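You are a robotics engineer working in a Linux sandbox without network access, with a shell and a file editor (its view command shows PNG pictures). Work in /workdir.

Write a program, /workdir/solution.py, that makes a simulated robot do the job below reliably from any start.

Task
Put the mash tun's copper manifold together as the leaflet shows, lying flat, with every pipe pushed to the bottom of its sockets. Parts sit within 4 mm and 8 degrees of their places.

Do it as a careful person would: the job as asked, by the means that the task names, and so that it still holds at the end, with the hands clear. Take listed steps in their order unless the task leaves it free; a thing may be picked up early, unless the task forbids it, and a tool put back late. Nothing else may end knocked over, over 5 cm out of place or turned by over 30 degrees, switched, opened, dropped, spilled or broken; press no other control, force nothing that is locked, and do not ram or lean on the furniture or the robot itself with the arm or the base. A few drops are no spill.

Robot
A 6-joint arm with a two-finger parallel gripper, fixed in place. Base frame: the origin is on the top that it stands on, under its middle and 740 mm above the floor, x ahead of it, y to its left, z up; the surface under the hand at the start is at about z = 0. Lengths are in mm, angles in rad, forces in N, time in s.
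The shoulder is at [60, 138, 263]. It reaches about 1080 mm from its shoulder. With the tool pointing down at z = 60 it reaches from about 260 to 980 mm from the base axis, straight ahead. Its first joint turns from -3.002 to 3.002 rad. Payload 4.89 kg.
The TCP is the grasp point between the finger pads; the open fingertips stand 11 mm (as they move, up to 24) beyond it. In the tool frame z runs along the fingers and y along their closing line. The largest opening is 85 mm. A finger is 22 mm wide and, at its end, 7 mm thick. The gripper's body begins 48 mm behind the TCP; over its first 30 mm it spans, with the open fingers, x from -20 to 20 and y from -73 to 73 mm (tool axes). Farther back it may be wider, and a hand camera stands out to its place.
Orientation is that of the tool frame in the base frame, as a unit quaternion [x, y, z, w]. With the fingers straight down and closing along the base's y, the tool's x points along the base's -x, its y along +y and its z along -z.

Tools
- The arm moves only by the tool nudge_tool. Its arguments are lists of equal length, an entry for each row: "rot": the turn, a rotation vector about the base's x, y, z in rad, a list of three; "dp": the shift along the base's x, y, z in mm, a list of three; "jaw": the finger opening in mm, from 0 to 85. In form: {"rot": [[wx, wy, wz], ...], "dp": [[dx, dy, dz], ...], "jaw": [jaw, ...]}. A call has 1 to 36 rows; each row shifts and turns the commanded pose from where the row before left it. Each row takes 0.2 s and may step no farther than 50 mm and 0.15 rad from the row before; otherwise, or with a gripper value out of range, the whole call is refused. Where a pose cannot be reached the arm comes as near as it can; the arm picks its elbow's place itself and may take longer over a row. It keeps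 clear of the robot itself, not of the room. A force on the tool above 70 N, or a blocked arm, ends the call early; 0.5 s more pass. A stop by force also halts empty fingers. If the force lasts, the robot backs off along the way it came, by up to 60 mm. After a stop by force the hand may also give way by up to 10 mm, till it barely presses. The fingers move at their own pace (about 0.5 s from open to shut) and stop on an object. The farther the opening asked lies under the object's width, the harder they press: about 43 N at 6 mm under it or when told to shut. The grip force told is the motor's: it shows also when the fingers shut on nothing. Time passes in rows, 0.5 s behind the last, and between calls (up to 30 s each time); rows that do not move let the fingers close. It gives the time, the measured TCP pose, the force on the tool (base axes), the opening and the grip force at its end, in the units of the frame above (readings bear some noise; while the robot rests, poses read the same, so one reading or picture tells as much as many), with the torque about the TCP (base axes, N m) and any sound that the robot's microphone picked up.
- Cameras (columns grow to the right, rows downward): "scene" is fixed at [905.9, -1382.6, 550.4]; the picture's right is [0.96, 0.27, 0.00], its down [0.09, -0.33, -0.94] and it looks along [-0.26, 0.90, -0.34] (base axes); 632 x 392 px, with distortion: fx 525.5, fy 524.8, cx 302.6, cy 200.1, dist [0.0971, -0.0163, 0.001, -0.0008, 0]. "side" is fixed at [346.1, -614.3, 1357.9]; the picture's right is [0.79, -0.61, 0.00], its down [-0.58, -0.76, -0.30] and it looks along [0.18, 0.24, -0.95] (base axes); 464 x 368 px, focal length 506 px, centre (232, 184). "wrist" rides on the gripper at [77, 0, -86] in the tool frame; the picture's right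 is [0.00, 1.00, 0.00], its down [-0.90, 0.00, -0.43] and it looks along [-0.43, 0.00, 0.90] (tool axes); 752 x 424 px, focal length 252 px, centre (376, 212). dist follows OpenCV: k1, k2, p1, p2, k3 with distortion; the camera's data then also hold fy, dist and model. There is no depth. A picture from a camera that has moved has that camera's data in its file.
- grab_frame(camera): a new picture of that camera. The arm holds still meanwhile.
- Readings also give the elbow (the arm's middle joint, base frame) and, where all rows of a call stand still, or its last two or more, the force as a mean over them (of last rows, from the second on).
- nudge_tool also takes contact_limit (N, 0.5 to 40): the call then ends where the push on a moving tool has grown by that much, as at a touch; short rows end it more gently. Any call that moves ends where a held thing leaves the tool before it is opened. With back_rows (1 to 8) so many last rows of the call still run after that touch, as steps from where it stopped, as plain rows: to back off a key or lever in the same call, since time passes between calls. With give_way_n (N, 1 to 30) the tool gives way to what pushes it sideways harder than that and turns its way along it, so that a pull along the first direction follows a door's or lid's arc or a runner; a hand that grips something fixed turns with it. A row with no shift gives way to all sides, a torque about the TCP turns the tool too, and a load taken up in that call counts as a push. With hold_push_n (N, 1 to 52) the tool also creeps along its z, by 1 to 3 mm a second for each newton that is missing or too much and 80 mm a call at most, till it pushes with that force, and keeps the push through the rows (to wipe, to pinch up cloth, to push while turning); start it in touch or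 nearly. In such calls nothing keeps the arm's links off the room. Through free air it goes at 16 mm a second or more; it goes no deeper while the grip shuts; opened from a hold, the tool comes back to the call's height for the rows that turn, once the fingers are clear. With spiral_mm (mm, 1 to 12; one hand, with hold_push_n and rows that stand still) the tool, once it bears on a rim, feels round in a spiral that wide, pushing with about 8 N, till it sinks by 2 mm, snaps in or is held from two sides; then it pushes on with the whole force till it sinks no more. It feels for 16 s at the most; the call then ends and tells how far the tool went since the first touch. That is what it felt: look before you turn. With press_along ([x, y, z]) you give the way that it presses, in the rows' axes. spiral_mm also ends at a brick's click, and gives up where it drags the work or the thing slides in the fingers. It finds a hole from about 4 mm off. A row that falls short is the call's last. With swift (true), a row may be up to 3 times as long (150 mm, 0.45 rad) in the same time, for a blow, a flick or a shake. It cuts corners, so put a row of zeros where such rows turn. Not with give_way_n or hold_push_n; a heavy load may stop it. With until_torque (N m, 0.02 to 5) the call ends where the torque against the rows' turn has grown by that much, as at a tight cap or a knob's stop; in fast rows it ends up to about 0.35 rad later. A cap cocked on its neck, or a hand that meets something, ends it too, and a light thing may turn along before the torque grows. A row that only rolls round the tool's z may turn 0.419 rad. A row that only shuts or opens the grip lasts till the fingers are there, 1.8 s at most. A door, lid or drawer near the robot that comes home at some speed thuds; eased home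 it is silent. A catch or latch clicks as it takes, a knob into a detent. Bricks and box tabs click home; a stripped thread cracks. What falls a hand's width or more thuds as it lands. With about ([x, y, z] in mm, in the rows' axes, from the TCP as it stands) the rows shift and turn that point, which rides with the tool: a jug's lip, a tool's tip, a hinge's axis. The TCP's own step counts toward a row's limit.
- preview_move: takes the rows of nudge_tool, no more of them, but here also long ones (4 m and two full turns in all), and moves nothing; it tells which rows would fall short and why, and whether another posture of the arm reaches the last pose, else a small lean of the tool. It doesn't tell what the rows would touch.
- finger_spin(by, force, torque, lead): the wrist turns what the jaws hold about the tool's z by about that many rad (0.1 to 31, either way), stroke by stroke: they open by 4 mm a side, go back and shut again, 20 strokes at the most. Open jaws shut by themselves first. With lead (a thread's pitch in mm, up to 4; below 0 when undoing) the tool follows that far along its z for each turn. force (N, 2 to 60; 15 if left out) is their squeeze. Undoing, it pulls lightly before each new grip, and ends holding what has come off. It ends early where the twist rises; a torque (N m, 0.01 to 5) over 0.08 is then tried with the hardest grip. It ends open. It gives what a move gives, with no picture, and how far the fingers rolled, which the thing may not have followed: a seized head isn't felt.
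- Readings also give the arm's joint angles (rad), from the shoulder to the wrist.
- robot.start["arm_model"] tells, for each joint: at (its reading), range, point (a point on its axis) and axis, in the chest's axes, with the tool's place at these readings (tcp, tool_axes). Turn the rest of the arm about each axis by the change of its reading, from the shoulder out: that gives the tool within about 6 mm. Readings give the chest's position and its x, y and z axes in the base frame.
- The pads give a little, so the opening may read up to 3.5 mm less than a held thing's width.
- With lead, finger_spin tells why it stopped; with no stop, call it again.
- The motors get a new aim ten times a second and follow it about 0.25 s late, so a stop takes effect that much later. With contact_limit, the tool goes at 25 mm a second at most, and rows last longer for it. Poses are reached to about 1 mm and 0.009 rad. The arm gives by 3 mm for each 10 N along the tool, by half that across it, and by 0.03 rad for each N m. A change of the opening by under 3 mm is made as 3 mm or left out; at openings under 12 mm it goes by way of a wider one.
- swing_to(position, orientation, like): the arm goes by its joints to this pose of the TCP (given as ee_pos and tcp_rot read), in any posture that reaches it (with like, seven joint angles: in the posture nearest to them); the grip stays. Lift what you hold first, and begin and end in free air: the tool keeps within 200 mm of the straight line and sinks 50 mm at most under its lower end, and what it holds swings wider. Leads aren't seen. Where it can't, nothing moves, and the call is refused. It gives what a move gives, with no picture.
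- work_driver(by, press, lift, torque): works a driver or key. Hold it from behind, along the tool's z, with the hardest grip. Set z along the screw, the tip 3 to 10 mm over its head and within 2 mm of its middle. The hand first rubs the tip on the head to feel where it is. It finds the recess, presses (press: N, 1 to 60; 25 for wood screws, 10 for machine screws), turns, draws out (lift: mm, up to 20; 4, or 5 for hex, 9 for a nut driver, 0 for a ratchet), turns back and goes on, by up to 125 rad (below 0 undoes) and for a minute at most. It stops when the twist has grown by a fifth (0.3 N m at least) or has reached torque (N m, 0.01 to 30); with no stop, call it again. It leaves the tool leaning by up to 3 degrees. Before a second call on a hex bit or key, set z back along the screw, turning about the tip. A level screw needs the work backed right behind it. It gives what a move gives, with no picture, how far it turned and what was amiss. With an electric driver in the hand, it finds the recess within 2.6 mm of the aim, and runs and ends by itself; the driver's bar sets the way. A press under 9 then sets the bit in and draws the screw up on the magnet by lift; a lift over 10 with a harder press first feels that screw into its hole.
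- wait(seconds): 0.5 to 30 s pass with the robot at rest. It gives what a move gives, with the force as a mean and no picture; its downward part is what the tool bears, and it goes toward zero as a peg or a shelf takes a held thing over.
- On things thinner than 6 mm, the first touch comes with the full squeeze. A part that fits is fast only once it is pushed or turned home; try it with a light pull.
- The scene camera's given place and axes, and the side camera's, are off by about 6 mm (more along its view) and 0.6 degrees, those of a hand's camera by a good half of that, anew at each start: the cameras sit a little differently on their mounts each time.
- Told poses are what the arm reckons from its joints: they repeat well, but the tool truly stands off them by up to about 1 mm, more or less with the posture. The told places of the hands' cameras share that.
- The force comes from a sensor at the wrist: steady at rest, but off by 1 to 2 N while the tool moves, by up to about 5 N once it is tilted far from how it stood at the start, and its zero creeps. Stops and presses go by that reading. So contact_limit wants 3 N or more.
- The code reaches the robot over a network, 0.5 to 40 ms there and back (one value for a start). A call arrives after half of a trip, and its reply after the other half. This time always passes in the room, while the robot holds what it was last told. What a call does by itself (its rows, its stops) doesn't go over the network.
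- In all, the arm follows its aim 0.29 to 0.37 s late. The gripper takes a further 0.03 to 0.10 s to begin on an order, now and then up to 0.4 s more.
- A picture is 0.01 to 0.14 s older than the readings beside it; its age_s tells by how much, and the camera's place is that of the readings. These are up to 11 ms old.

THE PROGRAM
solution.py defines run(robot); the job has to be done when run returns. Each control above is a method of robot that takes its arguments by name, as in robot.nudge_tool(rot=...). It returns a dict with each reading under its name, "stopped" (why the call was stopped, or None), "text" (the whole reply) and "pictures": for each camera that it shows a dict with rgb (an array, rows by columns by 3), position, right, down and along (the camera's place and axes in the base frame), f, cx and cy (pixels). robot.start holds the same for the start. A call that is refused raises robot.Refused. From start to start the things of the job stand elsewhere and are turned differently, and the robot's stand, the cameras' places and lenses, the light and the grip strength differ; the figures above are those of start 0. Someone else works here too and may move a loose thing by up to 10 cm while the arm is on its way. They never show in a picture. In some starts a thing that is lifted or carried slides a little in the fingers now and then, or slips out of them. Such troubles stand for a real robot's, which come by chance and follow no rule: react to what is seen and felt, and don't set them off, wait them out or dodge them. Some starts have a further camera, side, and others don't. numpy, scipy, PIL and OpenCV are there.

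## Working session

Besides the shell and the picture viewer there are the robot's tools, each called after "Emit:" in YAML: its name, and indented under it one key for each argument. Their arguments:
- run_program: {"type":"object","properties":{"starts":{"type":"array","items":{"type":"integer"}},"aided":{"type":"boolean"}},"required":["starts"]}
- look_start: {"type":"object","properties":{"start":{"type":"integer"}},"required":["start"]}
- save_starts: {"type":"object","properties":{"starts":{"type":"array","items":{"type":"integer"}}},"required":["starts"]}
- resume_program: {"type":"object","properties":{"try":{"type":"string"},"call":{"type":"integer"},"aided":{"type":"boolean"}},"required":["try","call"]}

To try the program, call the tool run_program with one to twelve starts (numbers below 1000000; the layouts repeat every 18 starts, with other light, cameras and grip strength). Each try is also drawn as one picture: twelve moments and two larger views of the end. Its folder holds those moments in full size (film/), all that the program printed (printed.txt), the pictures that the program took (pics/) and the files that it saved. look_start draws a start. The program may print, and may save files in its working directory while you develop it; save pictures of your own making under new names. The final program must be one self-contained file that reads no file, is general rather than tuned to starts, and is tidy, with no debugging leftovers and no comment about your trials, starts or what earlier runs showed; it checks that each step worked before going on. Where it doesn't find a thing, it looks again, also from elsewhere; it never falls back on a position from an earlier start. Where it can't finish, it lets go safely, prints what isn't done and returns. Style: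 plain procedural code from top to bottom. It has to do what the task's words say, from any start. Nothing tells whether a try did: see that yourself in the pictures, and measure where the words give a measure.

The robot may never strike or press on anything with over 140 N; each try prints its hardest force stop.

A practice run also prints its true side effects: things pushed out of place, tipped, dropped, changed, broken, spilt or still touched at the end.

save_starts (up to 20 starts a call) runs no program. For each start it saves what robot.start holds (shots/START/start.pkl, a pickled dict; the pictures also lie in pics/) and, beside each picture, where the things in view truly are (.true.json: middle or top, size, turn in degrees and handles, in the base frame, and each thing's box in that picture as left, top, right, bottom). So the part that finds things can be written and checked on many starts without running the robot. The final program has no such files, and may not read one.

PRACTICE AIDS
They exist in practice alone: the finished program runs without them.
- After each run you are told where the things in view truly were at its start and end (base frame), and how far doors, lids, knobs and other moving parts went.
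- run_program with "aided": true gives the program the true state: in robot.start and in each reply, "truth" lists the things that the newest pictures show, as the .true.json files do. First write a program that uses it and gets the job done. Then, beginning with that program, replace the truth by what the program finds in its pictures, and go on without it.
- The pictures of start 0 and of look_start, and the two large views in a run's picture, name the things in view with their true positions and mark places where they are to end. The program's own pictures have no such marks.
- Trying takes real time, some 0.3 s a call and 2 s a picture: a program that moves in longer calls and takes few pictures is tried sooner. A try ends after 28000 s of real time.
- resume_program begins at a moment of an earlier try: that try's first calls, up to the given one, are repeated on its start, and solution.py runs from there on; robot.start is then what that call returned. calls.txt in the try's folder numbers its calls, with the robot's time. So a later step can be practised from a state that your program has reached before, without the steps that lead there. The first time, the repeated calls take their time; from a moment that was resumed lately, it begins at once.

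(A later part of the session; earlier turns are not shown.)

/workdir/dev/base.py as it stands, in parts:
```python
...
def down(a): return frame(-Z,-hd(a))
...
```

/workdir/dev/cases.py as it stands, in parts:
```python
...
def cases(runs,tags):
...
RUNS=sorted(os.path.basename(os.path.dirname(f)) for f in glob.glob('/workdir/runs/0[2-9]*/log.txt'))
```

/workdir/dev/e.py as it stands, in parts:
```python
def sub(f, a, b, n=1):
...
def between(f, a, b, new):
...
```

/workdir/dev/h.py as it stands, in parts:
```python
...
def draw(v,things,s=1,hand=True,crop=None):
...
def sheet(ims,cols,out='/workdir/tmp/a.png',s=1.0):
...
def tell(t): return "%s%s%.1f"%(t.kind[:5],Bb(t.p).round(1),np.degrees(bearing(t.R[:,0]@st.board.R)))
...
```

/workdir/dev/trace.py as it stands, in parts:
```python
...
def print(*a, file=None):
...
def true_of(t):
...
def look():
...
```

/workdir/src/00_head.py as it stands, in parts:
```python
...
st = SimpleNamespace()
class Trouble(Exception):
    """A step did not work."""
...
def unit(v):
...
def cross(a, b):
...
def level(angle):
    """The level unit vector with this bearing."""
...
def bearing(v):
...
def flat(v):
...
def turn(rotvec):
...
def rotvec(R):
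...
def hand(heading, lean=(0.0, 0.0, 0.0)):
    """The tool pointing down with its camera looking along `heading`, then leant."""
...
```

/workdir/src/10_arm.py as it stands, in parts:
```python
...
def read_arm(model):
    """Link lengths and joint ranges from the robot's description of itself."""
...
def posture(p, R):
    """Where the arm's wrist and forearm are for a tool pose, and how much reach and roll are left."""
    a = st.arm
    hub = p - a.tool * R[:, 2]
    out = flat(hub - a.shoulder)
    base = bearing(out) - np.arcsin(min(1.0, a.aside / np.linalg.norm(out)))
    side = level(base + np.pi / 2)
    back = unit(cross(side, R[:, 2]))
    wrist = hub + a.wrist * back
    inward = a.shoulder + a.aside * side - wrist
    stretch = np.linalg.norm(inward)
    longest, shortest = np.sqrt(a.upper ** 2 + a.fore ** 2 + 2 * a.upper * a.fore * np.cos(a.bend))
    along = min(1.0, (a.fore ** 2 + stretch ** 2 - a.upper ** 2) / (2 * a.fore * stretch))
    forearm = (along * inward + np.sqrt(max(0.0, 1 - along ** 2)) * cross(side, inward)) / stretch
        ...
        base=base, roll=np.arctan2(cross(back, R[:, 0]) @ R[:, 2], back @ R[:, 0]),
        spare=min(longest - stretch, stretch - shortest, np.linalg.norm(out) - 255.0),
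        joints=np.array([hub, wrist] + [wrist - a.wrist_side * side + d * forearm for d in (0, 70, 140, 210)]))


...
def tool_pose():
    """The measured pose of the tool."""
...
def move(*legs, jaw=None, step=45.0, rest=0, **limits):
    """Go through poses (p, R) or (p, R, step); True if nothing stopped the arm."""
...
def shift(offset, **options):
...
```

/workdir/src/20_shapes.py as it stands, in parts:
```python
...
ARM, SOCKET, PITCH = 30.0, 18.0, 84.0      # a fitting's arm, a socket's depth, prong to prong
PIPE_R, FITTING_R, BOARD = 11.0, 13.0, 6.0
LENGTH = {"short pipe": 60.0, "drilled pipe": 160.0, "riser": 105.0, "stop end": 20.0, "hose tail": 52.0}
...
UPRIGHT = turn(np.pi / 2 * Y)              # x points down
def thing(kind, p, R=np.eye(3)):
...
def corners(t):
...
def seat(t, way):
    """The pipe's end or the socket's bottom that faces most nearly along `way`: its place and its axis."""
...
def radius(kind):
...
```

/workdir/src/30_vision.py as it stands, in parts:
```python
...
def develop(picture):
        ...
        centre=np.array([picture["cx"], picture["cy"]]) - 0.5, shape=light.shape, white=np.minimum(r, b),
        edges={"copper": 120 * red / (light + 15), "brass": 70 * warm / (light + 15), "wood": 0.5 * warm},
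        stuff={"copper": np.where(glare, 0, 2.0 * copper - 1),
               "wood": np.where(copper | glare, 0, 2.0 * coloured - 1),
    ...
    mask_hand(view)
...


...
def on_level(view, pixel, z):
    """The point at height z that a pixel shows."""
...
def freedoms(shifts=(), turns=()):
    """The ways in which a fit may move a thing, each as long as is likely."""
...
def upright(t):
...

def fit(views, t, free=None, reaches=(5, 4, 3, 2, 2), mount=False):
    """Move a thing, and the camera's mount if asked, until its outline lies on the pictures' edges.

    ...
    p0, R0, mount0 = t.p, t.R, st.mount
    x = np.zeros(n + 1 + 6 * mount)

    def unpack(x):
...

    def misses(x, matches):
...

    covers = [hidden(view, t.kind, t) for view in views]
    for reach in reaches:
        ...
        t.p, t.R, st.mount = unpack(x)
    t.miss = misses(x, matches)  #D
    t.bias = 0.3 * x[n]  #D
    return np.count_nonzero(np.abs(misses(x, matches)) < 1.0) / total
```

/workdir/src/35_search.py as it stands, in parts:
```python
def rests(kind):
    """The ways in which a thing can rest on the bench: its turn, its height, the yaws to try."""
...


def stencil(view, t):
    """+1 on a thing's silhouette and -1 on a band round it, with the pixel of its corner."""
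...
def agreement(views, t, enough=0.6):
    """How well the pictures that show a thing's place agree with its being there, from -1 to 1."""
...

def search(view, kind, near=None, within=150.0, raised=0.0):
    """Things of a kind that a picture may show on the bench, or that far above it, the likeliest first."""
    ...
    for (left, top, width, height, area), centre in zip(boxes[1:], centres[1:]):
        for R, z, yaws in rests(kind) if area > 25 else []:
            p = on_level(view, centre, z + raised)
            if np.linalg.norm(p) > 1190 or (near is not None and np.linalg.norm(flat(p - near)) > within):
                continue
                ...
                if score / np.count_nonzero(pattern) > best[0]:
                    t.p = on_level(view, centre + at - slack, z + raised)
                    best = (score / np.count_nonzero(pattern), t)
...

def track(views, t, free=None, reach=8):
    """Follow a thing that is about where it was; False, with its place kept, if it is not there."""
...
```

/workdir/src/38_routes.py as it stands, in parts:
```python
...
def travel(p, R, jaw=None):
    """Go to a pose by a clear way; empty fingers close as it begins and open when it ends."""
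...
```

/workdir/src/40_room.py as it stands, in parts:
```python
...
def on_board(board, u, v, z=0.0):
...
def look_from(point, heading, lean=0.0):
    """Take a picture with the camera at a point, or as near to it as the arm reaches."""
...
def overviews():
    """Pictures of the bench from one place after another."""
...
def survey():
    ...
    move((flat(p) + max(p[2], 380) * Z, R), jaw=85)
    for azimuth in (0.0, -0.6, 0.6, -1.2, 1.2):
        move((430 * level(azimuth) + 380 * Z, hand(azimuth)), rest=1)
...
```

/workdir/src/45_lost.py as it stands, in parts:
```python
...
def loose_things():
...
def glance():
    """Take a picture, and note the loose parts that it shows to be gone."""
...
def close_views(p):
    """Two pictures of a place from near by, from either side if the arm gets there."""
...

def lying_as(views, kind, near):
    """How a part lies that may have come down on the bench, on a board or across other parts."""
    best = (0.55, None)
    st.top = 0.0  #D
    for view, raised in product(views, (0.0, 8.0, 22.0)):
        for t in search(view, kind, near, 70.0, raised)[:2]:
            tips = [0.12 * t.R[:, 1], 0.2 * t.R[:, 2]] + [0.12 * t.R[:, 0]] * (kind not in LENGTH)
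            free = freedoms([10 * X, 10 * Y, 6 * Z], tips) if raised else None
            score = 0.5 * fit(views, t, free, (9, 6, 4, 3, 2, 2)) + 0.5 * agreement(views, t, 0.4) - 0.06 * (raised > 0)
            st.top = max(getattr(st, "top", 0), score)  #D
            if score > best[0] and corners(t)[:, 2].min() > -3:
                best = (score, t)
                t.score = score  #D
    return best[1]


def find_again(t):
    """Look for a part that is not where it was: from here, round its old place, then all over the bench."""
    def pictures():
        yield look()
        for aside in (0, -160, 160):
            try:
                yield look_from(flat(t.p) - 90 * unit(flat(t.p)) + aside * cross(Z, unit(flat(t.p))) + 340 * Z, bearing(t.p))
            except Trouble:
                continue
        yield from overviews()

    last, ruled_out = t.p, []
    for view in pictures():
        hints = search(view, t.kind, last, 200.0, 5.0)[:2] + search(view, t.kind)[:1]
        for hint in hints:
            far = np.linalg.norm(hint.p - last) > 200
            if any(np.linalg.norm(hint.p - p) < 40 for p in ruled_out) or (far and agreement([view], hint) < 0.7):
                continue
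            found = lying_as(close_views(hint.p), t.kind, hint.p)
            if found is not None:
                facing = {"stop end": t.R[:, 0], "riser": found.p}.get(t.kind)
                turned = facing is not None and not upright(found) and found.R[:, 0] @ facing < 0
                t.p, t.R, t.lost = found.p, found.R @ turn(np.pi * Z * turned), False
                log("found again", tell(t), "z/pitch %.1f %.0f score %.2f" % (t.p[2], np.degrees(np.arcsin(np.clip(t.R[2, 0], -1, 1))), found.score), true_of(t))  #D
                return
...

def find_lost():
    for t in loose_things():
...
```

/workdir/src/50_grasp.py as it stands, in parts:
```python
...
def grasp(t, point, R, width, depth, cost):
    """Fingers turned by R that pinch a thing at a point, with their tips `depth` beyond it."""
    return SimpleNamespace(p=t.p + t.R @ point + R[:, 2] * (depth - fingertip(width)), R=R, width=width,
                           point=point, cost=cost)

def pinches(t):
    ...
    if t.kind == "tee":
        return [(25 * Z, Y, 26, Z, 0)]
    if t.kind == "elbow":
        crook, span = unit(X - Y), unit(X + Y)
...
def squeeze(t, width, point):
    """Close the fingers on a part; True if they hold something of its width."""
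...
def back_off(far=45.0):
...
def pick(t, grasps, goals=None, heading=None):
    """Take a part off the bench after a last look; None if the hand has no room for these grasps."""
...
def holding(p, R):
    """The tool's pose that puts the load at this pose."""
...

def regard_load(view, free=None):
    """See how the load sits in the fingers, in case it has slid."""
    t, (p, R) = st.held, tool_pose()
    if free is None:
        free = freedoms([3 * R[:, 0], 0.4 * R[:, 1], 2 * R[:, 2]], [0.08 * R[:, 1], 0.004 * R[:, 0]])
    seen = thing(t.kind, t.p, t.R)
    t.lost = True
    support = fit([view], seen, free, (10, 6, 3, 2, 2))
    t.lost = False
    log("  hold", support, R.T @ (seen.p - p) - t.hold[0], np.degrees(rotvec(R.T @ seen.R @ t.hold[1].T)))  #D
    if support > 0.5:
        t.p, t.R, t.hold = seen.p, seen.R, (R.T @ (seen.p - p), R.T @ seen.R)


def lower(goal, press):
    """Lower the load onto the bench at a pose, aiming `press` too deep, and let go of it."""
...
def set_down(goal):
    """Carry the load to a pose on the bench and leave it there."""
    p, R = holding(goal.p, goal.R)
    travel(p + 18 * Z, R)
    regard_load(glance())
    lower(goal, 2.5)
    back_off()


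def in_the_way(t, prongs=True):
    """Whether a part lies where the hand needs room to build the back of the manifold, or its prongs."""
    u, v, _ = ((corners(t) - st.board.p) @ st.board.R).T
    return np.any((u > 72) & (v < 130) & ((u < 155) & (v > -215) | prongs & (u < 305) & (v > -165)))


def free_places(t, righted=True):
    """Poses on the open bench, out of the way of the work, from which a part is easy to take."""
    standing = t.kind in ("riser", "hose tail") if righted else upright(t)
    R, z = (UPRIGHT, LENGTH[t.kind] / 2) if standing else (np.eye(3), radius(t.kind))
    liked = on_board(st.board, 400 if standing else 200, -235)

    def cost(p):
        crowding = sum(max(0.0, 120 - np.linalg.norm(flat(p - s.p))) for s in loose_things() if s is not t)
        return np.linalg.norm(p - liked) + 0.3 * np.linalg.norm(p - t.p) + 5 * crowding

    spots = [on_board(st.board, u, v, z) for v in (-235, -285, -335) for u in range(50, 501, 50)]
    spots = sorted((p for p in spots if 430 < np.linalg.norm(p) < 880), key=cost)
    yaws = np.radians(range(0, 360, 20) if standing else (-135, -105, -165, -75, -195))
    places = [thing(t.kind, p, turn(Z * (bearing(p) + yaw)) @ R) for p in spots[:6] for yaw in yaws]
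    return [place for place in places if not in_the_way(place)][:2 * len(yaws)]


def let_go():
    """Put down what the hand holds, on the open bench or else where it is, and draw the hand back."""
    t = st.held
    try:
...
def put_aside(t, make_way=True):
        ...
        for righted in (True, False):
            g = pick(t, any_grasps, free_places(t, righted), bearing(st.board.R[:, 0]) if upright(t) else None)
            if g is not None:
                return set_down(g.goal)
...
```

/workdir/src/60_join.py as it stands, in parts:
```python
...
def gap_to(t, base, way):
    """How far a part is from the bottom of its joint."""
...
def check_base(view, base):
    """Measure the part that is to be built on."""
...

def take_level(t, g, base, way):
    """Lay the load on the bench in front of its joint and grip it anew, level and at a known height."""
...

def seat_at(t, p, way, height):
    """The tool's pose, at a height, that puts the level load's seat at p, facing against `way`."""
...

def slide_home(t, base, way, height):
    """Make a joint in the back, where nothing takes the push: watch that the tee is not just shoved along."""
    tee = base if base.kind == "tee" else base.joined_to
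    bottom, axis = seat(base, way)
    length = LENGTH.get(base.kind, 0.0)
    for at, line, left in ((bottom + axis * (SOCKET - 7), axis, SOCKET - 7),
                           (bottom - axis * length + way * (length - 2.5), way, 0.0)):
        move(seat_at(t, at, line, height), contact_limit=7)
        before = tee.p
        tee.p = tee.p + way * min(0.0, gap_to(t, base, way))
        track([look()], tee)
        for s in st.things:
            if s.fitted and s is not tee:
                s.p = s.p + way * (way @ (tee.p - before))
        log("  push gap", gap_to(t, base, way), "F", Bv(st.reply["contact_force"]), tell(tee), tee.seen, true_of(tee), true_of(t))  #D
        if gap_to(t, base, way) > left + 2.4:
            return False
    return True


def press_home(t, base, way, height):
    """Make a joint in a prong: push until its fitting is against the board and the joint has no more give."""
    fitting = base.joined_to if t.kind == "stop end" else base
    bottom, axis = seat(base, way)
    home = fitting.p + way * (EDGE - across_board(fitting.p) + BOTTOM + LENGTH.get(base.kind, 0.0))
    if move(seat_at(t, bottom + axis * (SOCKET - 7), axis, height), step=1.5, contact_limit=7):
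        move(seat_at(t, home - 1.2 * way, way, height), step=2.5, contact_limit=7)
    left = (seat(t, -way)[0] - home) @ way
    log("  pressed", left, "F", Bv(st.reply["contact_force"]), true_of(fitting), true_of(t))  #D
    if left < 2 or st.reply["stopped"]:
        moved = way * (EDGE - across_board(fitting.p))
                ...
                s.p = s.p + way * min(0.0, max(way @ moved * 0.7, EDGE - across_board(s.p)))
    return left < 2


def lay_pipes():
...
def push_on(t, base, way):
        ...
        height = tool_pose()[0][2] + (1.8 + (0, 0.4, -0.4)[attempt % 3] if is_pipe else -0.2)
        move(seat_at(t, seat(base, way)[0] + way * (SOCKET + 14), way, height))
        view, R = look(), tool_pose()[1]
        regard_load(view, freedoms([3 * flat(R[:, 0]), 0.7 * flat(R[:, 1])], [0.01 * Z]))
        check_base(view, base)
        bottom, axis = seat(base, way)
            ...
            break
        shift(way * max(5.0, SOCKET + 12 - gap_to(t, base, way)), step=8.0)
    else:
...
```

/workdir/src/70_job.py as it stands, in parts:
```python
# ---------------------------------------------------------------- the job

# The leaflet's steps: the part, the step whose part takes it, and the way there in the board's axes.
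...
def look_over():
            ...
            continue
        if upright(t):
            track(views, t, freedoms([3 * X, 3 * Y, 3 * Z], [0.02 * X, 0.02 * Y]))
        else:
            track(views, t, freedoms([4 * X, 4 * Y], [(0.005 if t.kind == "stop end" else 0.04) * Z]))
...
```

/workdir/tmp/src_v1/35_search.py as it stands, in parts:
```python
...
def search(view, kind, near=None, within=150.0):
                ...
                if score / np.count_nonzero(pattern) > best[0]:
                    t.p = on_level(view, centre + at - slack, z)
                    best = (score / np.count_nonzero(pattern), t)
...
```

```bash
cd /workdir; cut -c1-520 runs/025_start23/printed.txt | head -22
```

```text
STOP reach
[230. 255. 321.] [ 0.53 -0.52  0.    2.26  1.75  1.57 -0.71] time: 3.7 | ee_pos: [230.5, 255.3, 321.1] | tcp_rot: [-0.581, 0.814, 0.0, 0.0] | contact_force: [-0.1, -0.4, 0.2] | torque: [0.07, -0.02, 0.0] | grip_width: 85.3 | finger_force: 0.1 | joint angles: [0.529, -0.517, 0.0, 2.265, 1.749, 1.571, -0.71] | elbow: [-124.9, -100.1, 633.0] | out of reach, approached as far as the arm can: row 15 (row 15: the arm would meet the robot's body; short by 38.0 mm and 0.0 rad) | joints allow a turn about
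[250. 205. 150.] [ 0.32 -0.32  0.    2.67  2.34  1.57 -0.81] time: 5.2 | ee_pos: [250.4, 204.6, 150.5] | tcp_rot: [-0.539, 0.842, -0.001, 0.0] | contact_force: [0.0, -0.5, 0.2] | torque: [0.07, -0.01, 0.0] | grip_width: 85.3 | finger_force: 0.1 | joint angles: [0.325, -0.323, 0.0, 2.667, 2.342, 1.574, -0.813] | elbow: [-69.9, -35.9, 665.9] | joints allow a turn about the tool's z of: [3.84, -2.094] | chest position: [-0.1, -0.1, 263.1] | chest axes: [[1.0, 0.0, 0.0], [0.0, 1.0, 0.0], [0.0, 0.0, 1.0
[250. 204. 195.] [ 0.32 -0.46  0.    2.59  2.13  1.57 -0.81] time: 6.0 | ee_pos: [250.2, 204.3, 194.7] | tcp_rot: [-0.539, 0.843, -0.002, 0.001] | contact_force: [-0.5, -0.8, 0.0] | torque: [0.13, -0.07, 0.0] | grip_width: 85.3 | finger_force: 0.0 | joint angles: [0.325, -0.457, 0.0, 2.587, 2.133, 1.574, -0.812] | elbow: [-120.1, -53.1, 644.1] | joints allow a turn about the tool's z of: [3.84, -2.094] | chest position: [-0.1, -0.1, 263.1] | chest axes: [[1.0, 0.0, 0.0], [0.0, 1.0, 0.0], [0.0, 0.0,
[285. 233. 194.] [ 0.38 -0.28  0.    2.5   2.21  1.58 -0.76] time: 7.1 | ee_pos: [285.0, 233.0, 194.4] | tcp_rot: [-0.539, 0.842, -0.002, 0.0] | contact_force: [-0.2, -0.5, -0.2] | torque: [0.09, -0.04, 0.0] | grip_width: 85.3 | finger_force: 0.0 | joint angles: [0.38, -0.283, 0.0, 2.496, 2.213, 1.576, -0.757] | elbow: [-53.0, -38.0, 671.1] | joints allow a turn about the tool's z of: [3.665, -2.269] | chest position: [-0.1, -0.1, 263.1] | chest axes: [[1.0, 0.0, 0.0], [0.0, 1.0, 0.0], [0.0, 0.0, 1
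[285. 233. 240.] [ 0.38 -0.38  0.    2.41  2.04  1.57 -0.76] time: 8.0 | ee_pos: [284.7, 232.9, 240.2] | tcp_rot: [-0.539, 0.842, -0.002, 0.001] | contact_force: [-0.2, -0.1, -0.3] | torque: [0.04, -0.01, -0.01] | grip_width: 85.3 | finger_force: 0.1 | joint angles: [0.38, -0.375, 0.0, 2.414, 2.042, 1.574, -0.757] | elbow: [-87.0, -51.1, 659.0] | joints allow a turn about the tool's z of: [3.665, -2.269] | chest position: [-0.1, -0.1, 263.1] | chest axes: [[1.0, 0.0, 0.0], [0.0, 1.0, 0.0], [0.0, 0.
300 120 0 12 every row is in reach
300 120 1.5 12 every row is in reach
300 120 3.0 12 would fall short: row 1 (row 1: joint 6 at its end (1 is at the shoulder); short by 16.0 mm and 0.297 rad; another posture of the 
300 120 -1.5 12 every row is in reach
280 120 0 -8 would fall short: row 1 (row 1: the arm would meet the robot's body; short by 8.0 mm and 0.017 rad; no clear posture reaches the l
280 120 1.5 -8 would fall short: row 1 (row 1: the arm would meet the robot's body; short by 7.0 mm and 0.052 rad; no clear posture reaches the l
280 120 3.0 -8 would fall short: row 1 (row 1: joint 6 at its end (1 is at the shoulder); short by 19.0 mm and 0.314 rad; no clear posture reache
280 120 -1.5 -8 would fall short: row 1 (row 1: the arm would meet the robot's body; short by 9.0 mm and 0.087 rad; no clear posture reaches the l
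260 120 0 -27 would fall short: row 1 (row 1: the arm would meet the robot's body; short by 26.0 mm and 0.035 rad; no clear posture reaches the 
260 120 1.5 -27 would fall short: row 1 (row 1: the arm would meet the robot's body; short by 24.0 mm and 0.175 rad; no clear posture reaches the 
260 120 3.0 -27 would fall short: row 1 (row 1: the arm would meet the robot's body; short by 25.0 mm and 0.401 rad; no clear posture reaches the 
260 120 -1.5 -27 would fall short: row 1 (row 1: the arm would meet the robot's body; short by 26.0 mm and 0.262 rad; no clear posture reaches the 
300 250 0 12 would fall short: row 1 (row 1: the arm would meet the robot's body; short by 17.0 mm and 0.035 rad; no clear posture reaches the 
300 250 1.5 12 would fall short: row 1 (row 1: the arm would meet the robot's body; short by 17.0 mm and 0.227 rad; no clear posture reaches the 
300 250 3.0 12 would fall short: row 1 (row 1: the arm would meet the robot's body; short by 19.0 mm and 0.524 rad; no clear posture reaches the 
300 250 -1.5 12 would fall short: row 1 (row 1: the arm would meet the robot's body; short by 17.0 mm and 0.297 rad; no clear posture reaches the 
```

```bash
cd /workdir; cat src/00_head.py src/10_arm.py src/20_shapes.py > solution.py; cat >> solution.py <<'E'
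import re
def log(*a): print(*a)
def run(robot):
    st.robot, st.reply, st.jaw, st.held = robot, robot.start, 85.0, None
    read_arm(robot.start["arm_model"]); st.aim = p,R = tool_pose()
    c=flat(st.arm.shoulder)
    for az in (-1.9,-1.4,-0.9,-0.4,0.1,0.6,1.1,1.6):
      row=[]
      for z in (25,100,180,260,330,400):
        P=[(p,R)]+[(c+520*level(az*s)+250*Z,hand(az*s)) for s in (0.33,0.66,1)]+[(c+480*level(az)+z*Z,hand(az))]+[(c+r*level(az)+z*Z,hand(az)) for r in range(400,190,-10)]
        t=robot.preview_move(rot=[rotvec(b[1]@a[1].T).tolist() for a,b in zip(P,P[1:])],dp=[(b[0]-a[0]).tolist() for a,b in zip(P,P[1:])],jaw=[85]*(len(P)-1))["text"]
        m=re.search(r"row (\d+): (.{12})",t)
        row.append("%d%s"%(400-10*(int(m[1])-5),m[2][0]) if m else "-")
      print(az,row)
E
```

```text
(no output)
```

Emit:
run_program:
  starts: [23]
  aided: true

```text
start 23: the program ran to its end; ended at 0 s after 48 calls; force stops 0; side effects: none; picture: runs/026_start23/film.png
truly, at the start (base frame, mm): four-way tee middle [470.0, -362.0, 22.0], turned -50.0 degrees; drilled pipe middle [485.0, -1.0, 17.0], turned -45.0 degrees; stop end middle [400.0, -88.0, 19.0], turned -45.0 degrees; drilled pipe middle [521.0, -37.0, 17.0], turned -45.0 degrees; stop end middle [435.0, -123.0, 19.0], turned -45.0 degrees; drilled pipe middle [556.0, -72.0, 17.0], turned -45.0 degrees; stop end middle [470.0, -159.0, 19.0], turned -45.0 degrees; short pipe middle [816.0, -315.0, 17.0], turned 45.0 degrees; elbow middle [960.0, -393.0, 13.0], turned 41.0 degrees; short pipe middle [852.0, -280.0, 17.0], turned 45.0 degrees; elbow middle [549.0, -205.0, 13.0], turned 46.0 degrees; riser pipe middle [916.0, -345.0, 59.0], turned -45.0 degrees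; hose tail middle [671.0, -356.0, 26.0], turned 158.0 degrees; leaflet middle [839.0, -41.0, 133.0], turned -44.0 degrees; grist tray middle [345.0, 27.0, 20.0], turned -45.0 degrees
truly, at the end (base frame, mm): four-way tee middle [470.0, -362.0, 22.0], turned -50.0 degrees; drilled pipe middle [485.0, -1.0, 17.0], turned -45.0 degrees; stop end middle [400.0, -88.0, 19.0], turned -45.0 degrees; drilled pipe middle [521.0, -37.0, 17.0], turned -45.0 degrees; stop end middle [435.0, -123.0, 19.0], turned -45.0 degrees; drilled pipe middle [556.0, -72.0, 17.0], turned -45.0 degrees; stop end middle [470.0, -159.0, 19.0], turned -45.0 degrees; short pipe middle [816.0, -315.0, 17.0], turned 45.0 degrees; elbow middle [960.0, -393.0, 13.0], turned 41.0 degrees; short pipe middle [852.0, -280.0, 17.0], turned 45.0 degrees; elbow middle [549.0, -205.0, 13.0], turned 46.0 degrees; riser pipe middle [916.0, -345.0, 59.0], turned -45.0 degrees; hose tail middle [671.0, -356.0, 26.0], turned 158.0 degrees; leaflet middle [839.0, -41.0, 133.0], turned -44.0 degrees; grist tray middle [345.0, 27.0, 20.0], turned -45.0 degrees
-1.9 ['420t', '420t', '420t', '420t', '420t', '420t']
-1.4 ['280t', '260t', '-', '-', '-', '-']
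-0.9 ['280t', '260t', '-', '-', '-', '-']
-0.4 ['280t', '260t', '-', '-', '-', '-']
0.1 ['280t', '260t', '-', '-', '-', '-']
0.6 ['280t', '260t', '-', '-', '-', '-']
1.1 ['280t', '260t', '280t', '340t', '370t', '380t']
1.6 ['280t', '260t', '300t', '350t', '370t', '380t']
```

```bash
cd /workdir; cat dev/e.py; cp -r src tmp/src_v2; cat > tmp/ed.py <<'E'
exec(open('/workdir/dev/e.py').read())
sub('10_arm','''        spare=min(longest - stretch, stretch - shortest, np.linalg.norm(out) - 255.0),
''','''        spare=min(longest - stretch, stretch - shortest, body),
''')
sub('10_arm','''    return SimpleNamespace(
        base=base, roll''','''    body = min(np.linalg.norm(out) - 290.0, 300 * (0.8 - bearing(out)), 300 * (1.5 + bearing(out)))
    return SimpleNamespace(
        base=base, roll''')
sub('10_arm','''    """Where the arm's wrist and forearm are for a tool pose, and how much reach and roll are left."""''',
'''    """The wrist and forearm at a tool pose, its roll, and how far it is from full stretch or the robot's body."""''')
sub('40_room','for azimuth in (0.0, -0.6, 0.6, -1.2, 1.2):','for azimuth in (0.0, 0.5, 0.0, -0.5, -1.0):')
sub('30_vision','''        edges={"copper": 120 * red / (light + 15), "brass": 70 * warm / (light + 15), "wood": 0.5 * warm},
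''','''        edges={"copper": np.minimum(120 * red / (light + 15), 33),         # capped, as sockets glow red inside
               "brass": 70 * warm / (light + 15), "wood": 0.5 * warm},
''')
sub('30_vision','def fit(views, t, free=None, reaches=(5, 4, 3, 2, 2), mount=False):','def fit(views, t, free=None, reaches=(5, 4, 3, 2, 2), start=0 * X, mount=False):')
sub('30_vision','''    x = np.zeros(n + 1 + 6 * mount)
''','''    x = np.append(np.linalg.lstsq(free[:3], start, rcond=None)[0], np.zeros(1 + 6 * mount))
''')
sub('30_vision','''    covers = [hidden''','''    t.p = unpack(x)[0]
    covers = [hidden''')
sub('30_vision','''    t.miss = misses(x, matches)  #D
    t.bias = 0.3 * x[n]  #D
    return np.count_nonzero(np.abs(misses(x, matches)) < 1.0) / total
''','''    t.bias = 0.3 * x[n]  #D
    allowed = [np.full(len(points), max(1.0, 0.6 * view.f / np.linalg.norm(t.p - view.p))) for view, points, _, _ in matches]
    return np.count_nonzero(np.abs(misses(x, matches)) < np.concatenate(allowed)) / total
''')
between('35_search','def track(views','\n# ------------------------' if False else None,'''def track(views, t, free=None):
    """Follow a thing that is about where it was; False, with its place kept, if it is not there."""
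    p, R = t.p, t.R
    best = (0.55, None)
    for step in (0 * X, -6 * X, 6 * X, -6 * Y, 6 * Y):
        t.p, t.R = p, R
        score = fit(views, t, free, (8, 5, 3, 2, 2), st.board.R @ step) - 0.004 * np.linalg.norm(t.p - p) - 0.02 * step.any()
        if score > best[0] and agreement(views, t, 0.1) > 0.45:
            best = (score, (t.p, t.R))
            t.seen = "%.2f/%.2f/%.1f%s" % (score, agreement(views, t, 0.1), getattr(t, "bias", 0), "+" * bool(step.any()))  #D
        if best[0] > 0.93:
            break
    t.p, t.R = best[1] or (p, R)
    t.seen = t.seen if best[1] else "unseen"  #D
    return best[1] is not None

''')
E
sed -n 1,30p dev/e.py >/dev/null
```

```text
def sub(f, a, b, n=1):
    f='/workdir/'+f
    s=open(f).read(); assert s.count(a)>=1, (f,a); assert n==0 or s.count(a)==1,(f,a,s.count(a)); open(f,'w').write(s.replace(a,b))
def between(f, a, b, new):
    f='/workdir/'+f
    s=open(f).read(); i=s.index(a); j=s.index(b,i+1) if b else len(s); open(f,'w').write(s[:i]+new+s[j:])
```

```bash
cd /workdir; cat > dev/e.py <<'E'
def _f(f): return '/workdir/'+(f if '/' in f else 'src/%s.py'%f)
def sub(f, a, b, n=1):
    f=_f(f)
    s=open(f).read(); assert s.count(a)>=1, (f,a); assert n==0 or s.count(a)==1,(f,a,s.count(a)); open(f,'w').write(s.replace(a,b))
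def between(f, a, b, new):
    f=_f(f)
    s=open(f).read(); i=s.index(a); j=s.index(b,i+1) if b else len(s); open(f,'w').write(s[:i]+new+s[j:])
E
python3 tmp/ed.py && cat > tmp/ed.py <<'E'
exec(open('/workdir/dev/e.py').read())
# odd rests
between('35_search','def rests(kind)','def stencil','''def resting(kind, R):
    """The height of a thing that touches the bench when turned by R."""
    return -corners(thing(kind, 0 * X, R))[:, 2].min()


def rests(kind, fallen):
    """The ways in which a thing can rest on the bench: its turn and the yaws to try."""
    round_trip, half = np.radians(np.arange(0, 360, 10)), np.radians(np.arange(0, 180, 6))
    if kind in ("tee", "elbow"):
        downs = [X, -Y, unit(X - Y + Z)] if kind == "tee" else [X, Y]
        tipped = [turn(unit(cross(Z, down)) * np.arccos(-down[2])) for down in downs]
        return [(R, round_trip) for R in [np.eye(3)] + tipped * fallen]
    if kind not in LENGTH:
        return [(np.eye(3), half)]
    lying = (np.eye(3), round_trip if kind == "hose tail" else half)
    return [lying] if kind == "drilled pipe" else [(UPRIGHT, [0.0]), lying]


''')
sub('35_search','def search(view, kind, near=None, within=150.0, raised=0.0):','def search(view, kind, near=None, within=150.0, raised=0.0, fallen=False):')
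sub('35_search','''        for R, z, yaws in rests(kind) if area > 25 else []:
            p = on_level(view, centre, z + raised)
''','''        for R, yaws in rests(kind, fallen) if area > 25 else []:
            z = resting(kind, R) + raised
            p = on_level(view, centre, z)
''')
sub('35_search','on_level(view, centre + at - slack, z + raised)','on_level(view, centre + at - slack, z)')
sub('30_vision','''def fit(views''','''def tipped(t):
    return t.kind in ("tee", "elbow") and t.R[2, 2] < 0.7


def fit(views''')
between('45_lost','def lying_as','def find_lost','''def lying_as(views, kind, near):
    """How a part lies that may have come down on the bench, on a board or across other parts, and how surely."""
    best = (0.0, None)
    for view, raised in product(views, (0.0, BOARD, 10.0, 22.0)):
        for t in search(view, kind, near, 70.0, raised, fallen=raised <= BOARD)[:3]:
            tips = [0.12 * t.R[:, 1], 0.2 * t.R[:, 2]] + [0.12 * t.R[:, 0]] * (kind not in LENGTH)
            free = freedoms([10 * X, 10 * Y, 6 * Z], tips) if raised else None
            score = 0.5 * fit(views, t, free, (9, 6, 4, 3, 2, 2)) + 0.5 * agreement(views, t, 0.4) - 0.06 * (raised > 0)
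            if score > best[0] and corners(t)[:, 2].min() > -3:
                best = (score, t)
    return best


def find_again(t):
    """Look for a part that is not where it was: from here, round its old place, then all over the bench."""
    def pictures():
        yield look()
        for aside in (0, -160, 160):
            try:
                yield look_from(flat(t.p) - 90 * unit(flat(t.p)) + aside * cross(Z, unit(flat(t.p))) + 340 * Z, bearing(t.p))
            except Trouble:
                continue
        yield from overviews()

    examined, best = [], (0.55, None)
    for count, view in enumerate(pictures(), 1):
        for hint in search(view, t.kind, t.p, 200.0, 5.0, True)[:3] + search(view, t.kind, fallen=True)[:1]:
            far = np.linalg.norm(hint.p - t.p) > 200
            if best[0] > 0.75 or any(np.linalg.norm(hint.p - p) < 40 for p in examined) or (far and agreement([view], hint) < 0.7):
                continue
            examined.append(hint.p)
            score, found = lying_as(close_views(hint.p), t.kind, hint.p)
            log("examined", tell(hint), score, found and tell(found))  #D
            if score > max(best[0], 0.75 * far):
                best = (score, found)
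        if best[0] > 0.75 or (best[1] is not None and count > 3):
            found, facing = best[1], {"stop end": t.R[:, 0], "riser": best[1].p}.get(t.kind)
            turned = facing is not None and not upright(found) and found.R[:, 0] @ facing < 0
            t.p, t.R, t.lost = found.p, found.R @ turn(np.pi * Z * turned), False
            log("found again", tell(t), "pitch %.0f up %.2f score %.2f" % (np.degrees(np.arcsin(np.clip(t.R[2, 0], -1, 1))), t.R[2, 2], best[0]), true_of(t))  #D
            return
    raise Trouble(f"the {t.kind} is not to be seen")


''')
sub('50_grasp','''        return [(25 * Z, Y, 26, Z, 0)]
''','''        return [(25 * Z, Y, 26, Z, 0)] + [(25 * end, Y, 26, X, 3) for end in (X, -X) if tipped(t)]
''')
sub('50_grasp','''    if upright(t):
        return []
    if t.kind == "elbow":''','''    if upright(t) or tipped(t):
        return []
    if t.kind == "elbow":''')
between('50_grasp','def free_places','def let_go','''def free_places(t, righted=True):
    """Poses on the open bench, out of the way of the work, from which a part is easy to take."""
    standing = t.kind in ("riser", "hose tail") if righted else upright(t)
    R = UPRIGHT if standing else np.eye(3)
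    if tipped(t):                                # let go like this, it falls flat
        R = turn(1.1 * unit(cross(t.R[:, 2], Z))) @ t.R
    liked = on_board(st.board, 400 if standing else 200, -235)

    def cost(p):
        crowding = sum(max(0.0, 120 - np.linalg.norm(flat(p - s.p))) for s in loose_things() if s is not t)
        return np.linalg.norm(p - liked) + 0.3 * np.linalg.norm(p - t.p) + 5 * crowding

    spots = [on_board(st.board, u, v, resting(t.kind, R)) for v in (-235, -285, -335) for u in range(50, 501, 50)]
    spots = sorted((p for p in spots if 430 < np.linalg.norm(p) < 880), key=cost)
    yaws = np.radians(range(0, 360, 20) if standing or tipped(t) else (-135, -105, -165, -75, -195))
    places = [thing(t.kind, p, turn(Z * (bearing(p) + yaw)) @ R) for p in spots[:6] for yaw in yaws]
    return [place for place in places if not in_the_way(place)][:2 * len(yaws)]


''')
sub('50_grasp','''            g = pick(t, any_grasps, free_places(t, righted), bearing(st.board.R[:, 0]) if upright(t) else None)
''','''            g = pick(t, any_grasps, free_places(t, righted), bearing(st.board.R[:, 0]) if upright(t) or tipped(t) else None)
''')
sub('50_grasp','''    """Carry the load to a pose on the bench and leave it there."""
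    p, R = holding(goal.p, goal.R)
    travel(p + 18 * Z, R)
    regard_load(glance())
    lower(goal, 2.5)
    back_off()
''','''    """Carry the load to a pose on the bench and leave it there."""
    t, (p, R) = st.held, holding(goal.p, goal.R)
    travel(p + 18 * Z, R)
    regard_load(glance())
    lower(goal, 2.5)
    t.lost = t.kind not in LENGTH and goal.R[2, 2] < 0.99
    back_off()
''')
sub('50_grasp','(u < 305)','(u < 320)')
between('50_grasp','def regard_load','def lower','''def regard_load(view, free=None):
    """See how the load sits in the fingers, in case it has slid; False if the picture does not tell."""
    t, (p, R) = st.held, tool_pose()
    before = t.hold  #D
    if free is None:
        free = freedoms([3 * R[:, 0], 0.4 * R[:, 1], 2 * R[:, 2]], [0.08 * R[:, 1], 0.004 * R[:, 0]])
    seen = track([view], t, free)
    t.hold = R.T @ (t.p - p), R.T @ t.R
    log("  hold", t.seen, t.hold[0] - before[0], np.degrees(rotvec(t.hold[1] @ before[1].T)))  #D
    return seen


''')
# joints
between('60_join','def take_level','def seat_at','''def lead(t):
    """How far from home a part waits: clear of its joint, also as the camera sees it."""
    return SOCKET + (20 if t.kind == "stop end" else 14)


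def take_level(t, g, base, way):
    """Lay the load on the bench in front of its joint and grip it anew, level and at a known height."""
    U, mouth = st.board.R[:, 0], t.R.T @ seat(t, st.aim[1][:, 0])[1]

    def waiting_place():
        goal = thing(t.kind, np.zeros(3), turn(Z * (bearing(-way) - bearing(mouth))))
        p = seat(base, way)[0] + way * lead(t) + U * 10 * (way @ U < 0.5)
        goal.p = flat(p - seat(goal, -way)[0]) + radius(t.kind) * Z
        return goal

    p, R = holding(waiting_place().p, waiting_place().R)
    travel(p + 16 * Z, R)
    view = glance()
    regard_load(view)
    check_base(view, base)
    lower(waiting_place(), -0.5)
    depth = (6.5 if way @ U > 0.5 else 5.0) - 0.5 * (radius(t.kind) == PIPE_R)
    move((grasp(t, g.point, hand(bearing(way)), g.width, depth, 0).p, hand(bearing(way))))
    if not squeeze(t, g.width, g.point):
        t.lost = True
        raise Trouble(f"the {t.kind} could not be gripped again")


''')
between('60_join','def slide_home','def press_home','''def slide_home(t, base, way, height):
    """Make a joint in the back, where nothing takes the push: watch that the tee is not just shoved along."""
    tee = base if base.kind == "tee" else base.joined_to

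    def home():
        return seat(tee, way)[0] + way * LENGTH.get(base.kind, 0.0)

    def push(to, line):
        move(seat_at(t, to, line, height), contact_limit=7)
        before = tee.p
        tee.p = tee.p + way * min(0.0, (seat(t, -way)[0] - home()) @ way)
        track([look()], tee)
        for s in st.things:
            if s.fitted and s is not tee:
                s.p = s.p + way * (way @ (tee.p - before))
        log("  push gap", (seat(t, -way)[0] - home()) @ way, "F", Bv(st.reply["contact_force"]), tell(tee), tee.seen, true_of(tee), true_of(t))  #D
        return (seat(t, -way)[0] - home()) @ way

    bottom, axis = seat(base, way)
    left = push(bottom + axis * (SOCKET - 7), axis)
    if gap_to(t, base, way) > SOCKET - 3.5:
        return False
    for _ in range(3):
        left, before = push(home() - 2.5 * way, way), left
        if left < 1.6 or left > before - 1:
            break
    return left < SOCKET - 3.5


''')
sub('60_join','''    return left < 2

''','''    return left < SOCKET - 6

''')
sub('60_join','''        move(seat_at(t, seat(base, way)[0] + way * (SOCKET + 14), way, height))
        view, R = look(), tool_pose()[1]
        regard_load(view, freedoms([3 * flat(R[:, 0]), 0.7 * flat(R[:, 1])], [0.01 * Z]))
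''','''        move(seat_at(t, seat(base, way)[0] + way * lead(t), way, height))
        view, R = look(), tool_pose()[1]
        if not regard_load(view, freedoms([3 * flat(R[:, 0]), 0.7 * flat(R[:, 1])], [0.01 * Z])):
            raise Trouble(f"the {t.kind} sits askew in the fingers")
''')
sub('60_join','''        shift(way * max(5.0, SOCKET + 12 - gap_to(t, base, way)), step=8.0)''','''        shift(way * max(5.0, lead(t) - 2 - gap_to(t, base, way)), step=8.0)''')
E
python3 tmp/ed.py; cat > tmp/c6.py <<'E'
exec(open('/workdir/dev/h.py').read()); exec(open('/workdir/dev/cases.py').read())
from collections import defaultdict
res=defaultdict(list); rng=np.random.default_rng(0); PERT=float(sys.argv[1])
def log(*a): pass
for r,k,tag,v,t,tr in cases(RUNS,['hold','base','see','push']):
    if tr is None: continue
    p,R=v.tool; e0=R.T@(t.p-tr[0]); p0,R0=t.p,t.R; key=tag
    if tag=='hold':
        lev=t.p[2]<16.5; key='level' if lev else 'air'
        t.p=t.p+(flat(R[:,0]) if lev else R[:,2])*rng.uniform(-1,1)*PERT
        ok=regard_load(v,freedoms([3*flat(R[:,0]),0.7*flat(R[:,1])],[0.01*Z]) if lev else None)
    else:
        free=None; t.p=t.p+level(rng.uniform(0,7))*PERT*rng.uniform(0,1)
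        if tag=='base' and t.kind=='riser': free=freedoms([1.5*X,1.5*Y])
        elif tag=='base' and t.kind.endswith('pipe'): free=freedoms([3*X,3*Y],[0.03*Z])
        ok=track([v],t,free)
    e=R.T@(t.p-tr[0]); sc=float(t.seen.split('/')[0]) if ok else 0
    if ok: res[key,t.kind].append(np.append(e,sc))
    if np.abs(e[:2]).max()>3 or sc<0.65: print(r,k,key,t.kind,'prior',e0,'->',e,t.seen)
    t.p,t.R=p0,R0
for key in sorted(res):
    E=np.array(res[key]); print(key,len(E),'mean',E.mean(0),'sd',E.std(0)[:3],'max',np.abs(E[:,:3]).max(0),'minsup %.2f'%E[:,3].min())
E
time python3 tmp/c6.py 0
```

```text
022_start6 116 see riser prior [-0.24  0.3  -0.02] -> [-0.24  0.3  -0.02] unseen
022_start6 124 air riser prior [-1.22  0.52 -3.1 ] -> [-1.22  0.52 -3.1 ] unseen
023_start12 100 air stop end prior [ -0.26  -0.14 -18.4 ] -> [ -0.26  -0.14 -18.4 ] unseen
023_start12 157 level stop end prior [-5.36 -0.21 -0.01] -> [-5.36 -0.21 -0.01] unseen
023_start12 186 air hose tail prior [ 0.81  0.32 -0.42] -> [ 0.81  0.32 -0.42] unseen
023_start12 188 air hose tail prior [ 0.65 -0.32 -0.93] -> [ 0.65 -0.32 -0.93] unseen
023_start3 92 see stop end prior [-0.01 -0.44  0.  ] -> [-0.06 -1.13  0.  ] 0.56/0.81/0.2+
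023_start3 94 level stop end prior [-2.85  0.24 -3.  ] -> [ 2.2  -0.03 -3.  ] 0.63/0.64/-0.1
023_start3 98 level stop end prior [ 2.67 -0.   -3.  ] -> [ 2.67 -0.   -3.  ] unseen
023_start3 103 see stop end prior [-1.19  0.5  -3.  ] -> [ 1.04  0.58 -3.  ] 0.57/0.83/0.2+
024_start19 16 base tee prior [ 1.15 -0.13  0.5 ] -> [0.61 1.28 0.5 ] 0.63/0.90/-0.8+
024_start20 27 air elbow prior [-7.3   1.18  0.05] -> [-1.61  1.64  2.47] 0.58/0.85/-0.1+
024_start20 28 air elbow prior [-2.4   0.03  2.61] -> [-3.41  0.92  3.6 ] 0.61/0.84/-0.1
024_start20 43 air short pipe prior [-0.64 -0.39  1.24] -> [-0.64 -0.39  1.24] unseen
024_start20 48 air short pipe prior [0.33 0.23 1.84] -> [0.33 0.23 1.84] unseen
024_start20 48 base tee prior [1.05 0.59 0.51] -> [0.91 1.24 0.51] 0.63/0.76/-0.3
024_start20 49 level short pipe prior [3.94 0.4  1.68] -> [3.94 0.4  1.68] unseen
024_start20 50 air short pipe prior [3.66 0.29 1.18] -> [3.66 0.29 1.18] unseen
024_start23 87 base drilled pipe prior [-0.06 -0.06  0.2 ] -> [-0.06 -0.06  0.2 ] unseen
024_start23 105 air stop end prior [-6.15  0.34  0.3 ] -> [-6.15  0.34  0.3 ] unseen
024_start23 106 air stop end prior [-6.47  0.06 -0.29] -> [-6.47  0.06 -0.29] unseen
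024_start25 26 air elbow prior [-9.99  0.02 -0.64] -> [-9.99  0.02 -0.64] unseen
024_start25 43 air short pipe prior [ 0.08 -0.1   1.18] -> [ 0.08 -0.1   1.18] unseen
024_start25 49 air short pipe prior [-0.29  0.14  1.94] -> [-0.29  0.14  1.94] unseen
024_start25 49 base tee prior [1.67 0.09 0.51] -> [0.73 0.56 0.5 ] 0.58/0.78/-0.5
024_start25 50 level short pipe prior [-0.06 -0.23  1.6 ] -> [-0.06 -0.23  1.6 ] unseen
024_start25 51 air short pipe prior [-0.27  0.01  1.23] -> [-0.27  0.01  1.23] unseen
024_start34 39 level elbow prior [0.42 0.46 0.01] -> [-1.14  1.32  0.01] 0.60/0.86/0.2
('air', 'drilled pipe') 36 mean [-0.43  0.47  1.56  0.94] sd [0.69 0.64 0.67] max [1.92 1.84 2.77] minsup 0.83
('air', 'elbow') 41 mean [ 0.18  0.36 -0.01  0.85] sd [1.22 0.7  1.09] max [3.41 1.64 3.6 ] minsup 0.58
('air', 'hose tail') 9 mean [0.12 0.69 0.19 0.81] sd [1.01 0.37 0.72] max [1.7  1.46 1.47] minsup 0.77
('air', 'riser') 11 mean [-0.7   0.38  0.91  0.97] sd [0.81 0.5  0.71] max [1.81 1.13 2.7 ] minsup 0.90
('air', 'short pipe') 34 mean [-0.06  0.32 -0.01  0.98] sd [0.68 0.55 0.57] max [1.93 1.44 1.22] minsup 0.90
('air', 'stop end') 57 mean [-0.13  0.32  0.55  0.94] sd [1.21 0.5  1.29] max [2.73 1.33 2.74] minsup 0.74
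('air', 'tee') 19 mean [ 0.39  0.34 -0.51  0.9 ] sd [0.64 0.59 0.71] max [1.84 0.95 2.27] minsup 0.79
('base', 'drilled pipe') 78 mean [-0.16  0.46  0.41  0.97] sd [0.68 0.54 0.72] max [1.89 1.36 3.2 ] minsup 0.86
('base', 'elbow') 40 mean [-0.59  0.66  0.01  0.88] sd [0.74 0.52 0.04] max [2.15 1.72 0.09] minsup 0.79
('base', 'riser') 6 mean [-0.35  0.95  0.67  0.96] sd [0.73 0.82 0.53] max [1.63 1.83 1.83] minsup 0.90
('base', 'short pipe') 44 mean [-0.43  0.44  0.2   0.97] sd [0.63 0.56 0.  ] max [1.74 1.59 0.21] minsup 0.75
('base', 'tee') 92 mean [-0.03  0.39  0.5   0.8 ] sd [0.71 0.62 0.02] max [1.54 2.02 0.65] minsup 0.58
('level', 'drilled pipe') 30 mean [-0.01  0.47 -0.1   0.9 ] sd [0.69 0.6  0.49] max [1.8  1.6  0.96] minsup 0.79
('level', 'elbow') 22 mean [ 0.1   0.37 -0.02  0.84] sd [0.62 0.6  0.16] max [1.14 1.32 0.3 ] minsup 0.60
('level', 'short pipe') 32 mean [-0.14  0.28  0.09  0.96] sd [0.67 0.57 0.25] max [1.93 1.55 0.6 ] minsup 0.86
('level', 'stop end') 38 mean [ 0.35  0.4  -0.18  0.9 ] sd [0.91 0.62 1.13] max [2.34 1.51 3.  ] minsup 0.63
('push', 'tee') 102 mean [0.08 0.39 0.5  0.84] sd [0.63 0.63 0.  ] max [1.47 1.74 0.51] minsup 0.70
('see', 'drilled pipe') 44 mean [-0.23  0.32  0.02  0.98] sd [0.62 0.59 0.16] max [1.45 1.3  0.81] minsup 0.86
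('see', 'elbow') 46 mean [0.03 0.37 0.03 0.91] sd [0.78 0.75 0.2 ] max [2.38 1.96 1.26] minsup 0.84
('see', 'hose tail') 14 mean [-0.12  0.39 -0.07  0.84] sd [0.86 0.62 0.35] max [2.47 1.07 1.19] minsup 0.68
('see', 'riser') 16 mean [-0.27  0.39  0.64  0.95] sd [1.04 0.71 0.26] max [2.43 1.42 1.54] minsup 0.86
('see', 'short pipe') 53 mean [-0.16  0.43  0.32  0.95] sd [0.66 0.57 0.44] max [1.6  1.57 1.  ] minsup 0.83
('see', 'stop end') 57 mean [0.02 0.37 0.23 0.92] sd [0.95 0.64 0.77] max [2.44 1.72 3.  ] minsup 0.56
('see', 'tee') 25 mean [-0.2   0.48  0.5   0.87] sd [0.59 0.81 0.  ] max [1.64 2.15 0.51] minsup 0.75
real	0m53.028s
user	0m51.814s
sys	0m0.826s
```

```bash
cd /workdir; cat > tmp/c7.py <<'E'
exec(open('/workdir/dev/h.py').read()); exec(open('/workdir/dev/cases.py').read())
want=[a.split(':') for a in sys.argv[1:]]
ims=[]
for run_,kk,tg in want:
  for r,k,tag,v,t,tr in cases([run_],[tg]):
    if k!=int(kk): continue
    im=draw(v,[s for s in st.things if s.kind!='leaflet' and not s.lost and np.linalg.norm(s.p-v.p)<450])
    p0,R0=t.p,t.R
    free=freedoms([3*X,3*Y],[0.03*Z]) if t.kind.endswith('pipe') and tag=='base' else None
    for reaches in ((8,),(8,5),(8,5,3,2,2),(3,2,2)):
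        t.p,t.R=p0,R0; sup=fit([v],t,free,reaches); print(r,k,t.kind,reaches,'%.2f %.2f'%(sup,agreement([v],t,0.1)),t.p-p0,np.degrees(rotvec(t.R@R0.T)),getattr(t,'bias',None))
    ims.append(im)
sheet(ims,2)
E
python3 tmp/c7.py 024_start23:87:base 022_start6:116:see 022_start6:124:hold 023_start12:186:hold
```

```text
024_start23 87 drilled pipe (8,) 0.98 0.40 [-0.12 -0.13  0.  ] [-0.   -0.   -0.03] -0.14154027741372724
024_start23 87 drilled pipe (8, 5) 0.97 0.40 [-0.11 -0.12  0.  ] [ 0.   -0.   -0.04] -0.11976789499660356
024_start23 87 drilled pipe (8, 5, 3, 2, 2) 0.97 0.39 [-0.09 -0.07  0.  ] [-0.    0.   -0.07] -0.038244090380668117
024_start23 87 drilled pipe (3, 2, 2) 0.98 0.39 [-0.09 -0.07  0.  ] [ 0.   -0.   -0.07] -0.03543152976971957
022_start6 116 riser (8,) 0.97 0.44 [-0.53  0.46  0.  ] [0. 0. 0.] -0.580853152047802
022_start6 116 riser (8, 5) 0.98 0.43 [-0.57  0.45  0.  ] [0. 0. 0.] -0.5542536962507839
022_start6 116 riser (8, 5, 3, 2, 2) 0.97 0.44 [-0.6   0.45  0.  ] [0. 0. 0.] -0.5119438946401124
022_start6 116 riser (3, 2, 2) 0.97 0.44 [-0.6   0.45  0.  ] [0. 0. 0.] -0.5120185053421342
022_start6 124 riser (8,) 0.84 0.45 [-1.91  2.67  0.  ] [0. 0. 0.] -0.7361679436386087
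022_start6 124 riser (8, 5) 0.80 0.45 [-1.93  2.67  0.  ] [0. 0. 0.] -0.6217877366534318
022_start6 124 riser (8, 5, 3, 2, 2) 0.79 0.45 [-1.95  2.68  0.  ] [0. 0. 0.] -0.5218083266037633
022_start6 124 riser (3, 2, 2) 0.61 0.35 [ 0.96 -0.2   0.  ] [0. 0. 0.] -0.1386937479514457
023_start12 186 hose tail (8,) 0.85 0.25 [0.62 1.12 0.  ] [-0.   -0.   -0.59] -0.8988492488400166
023_start12 186 hose tail (8, 5) 0.89 0.25 [0.6  1.23 0.  ] [-0.   -0.   -0.63] -0.8379102384735443
023_start12 186 hose tail (8, 5, 3, 2, 2) 0.87 0.26 [0.59 1.3  0.  ] [-0.   -0.   -0.78] -0.7572382830658053
023_start12 186 hose tail (3, 2, 2) 0.83 0.26 [0.62 1.29 0.  ] [ 0.   -0.   -0.77] -0.7672643255409762
```

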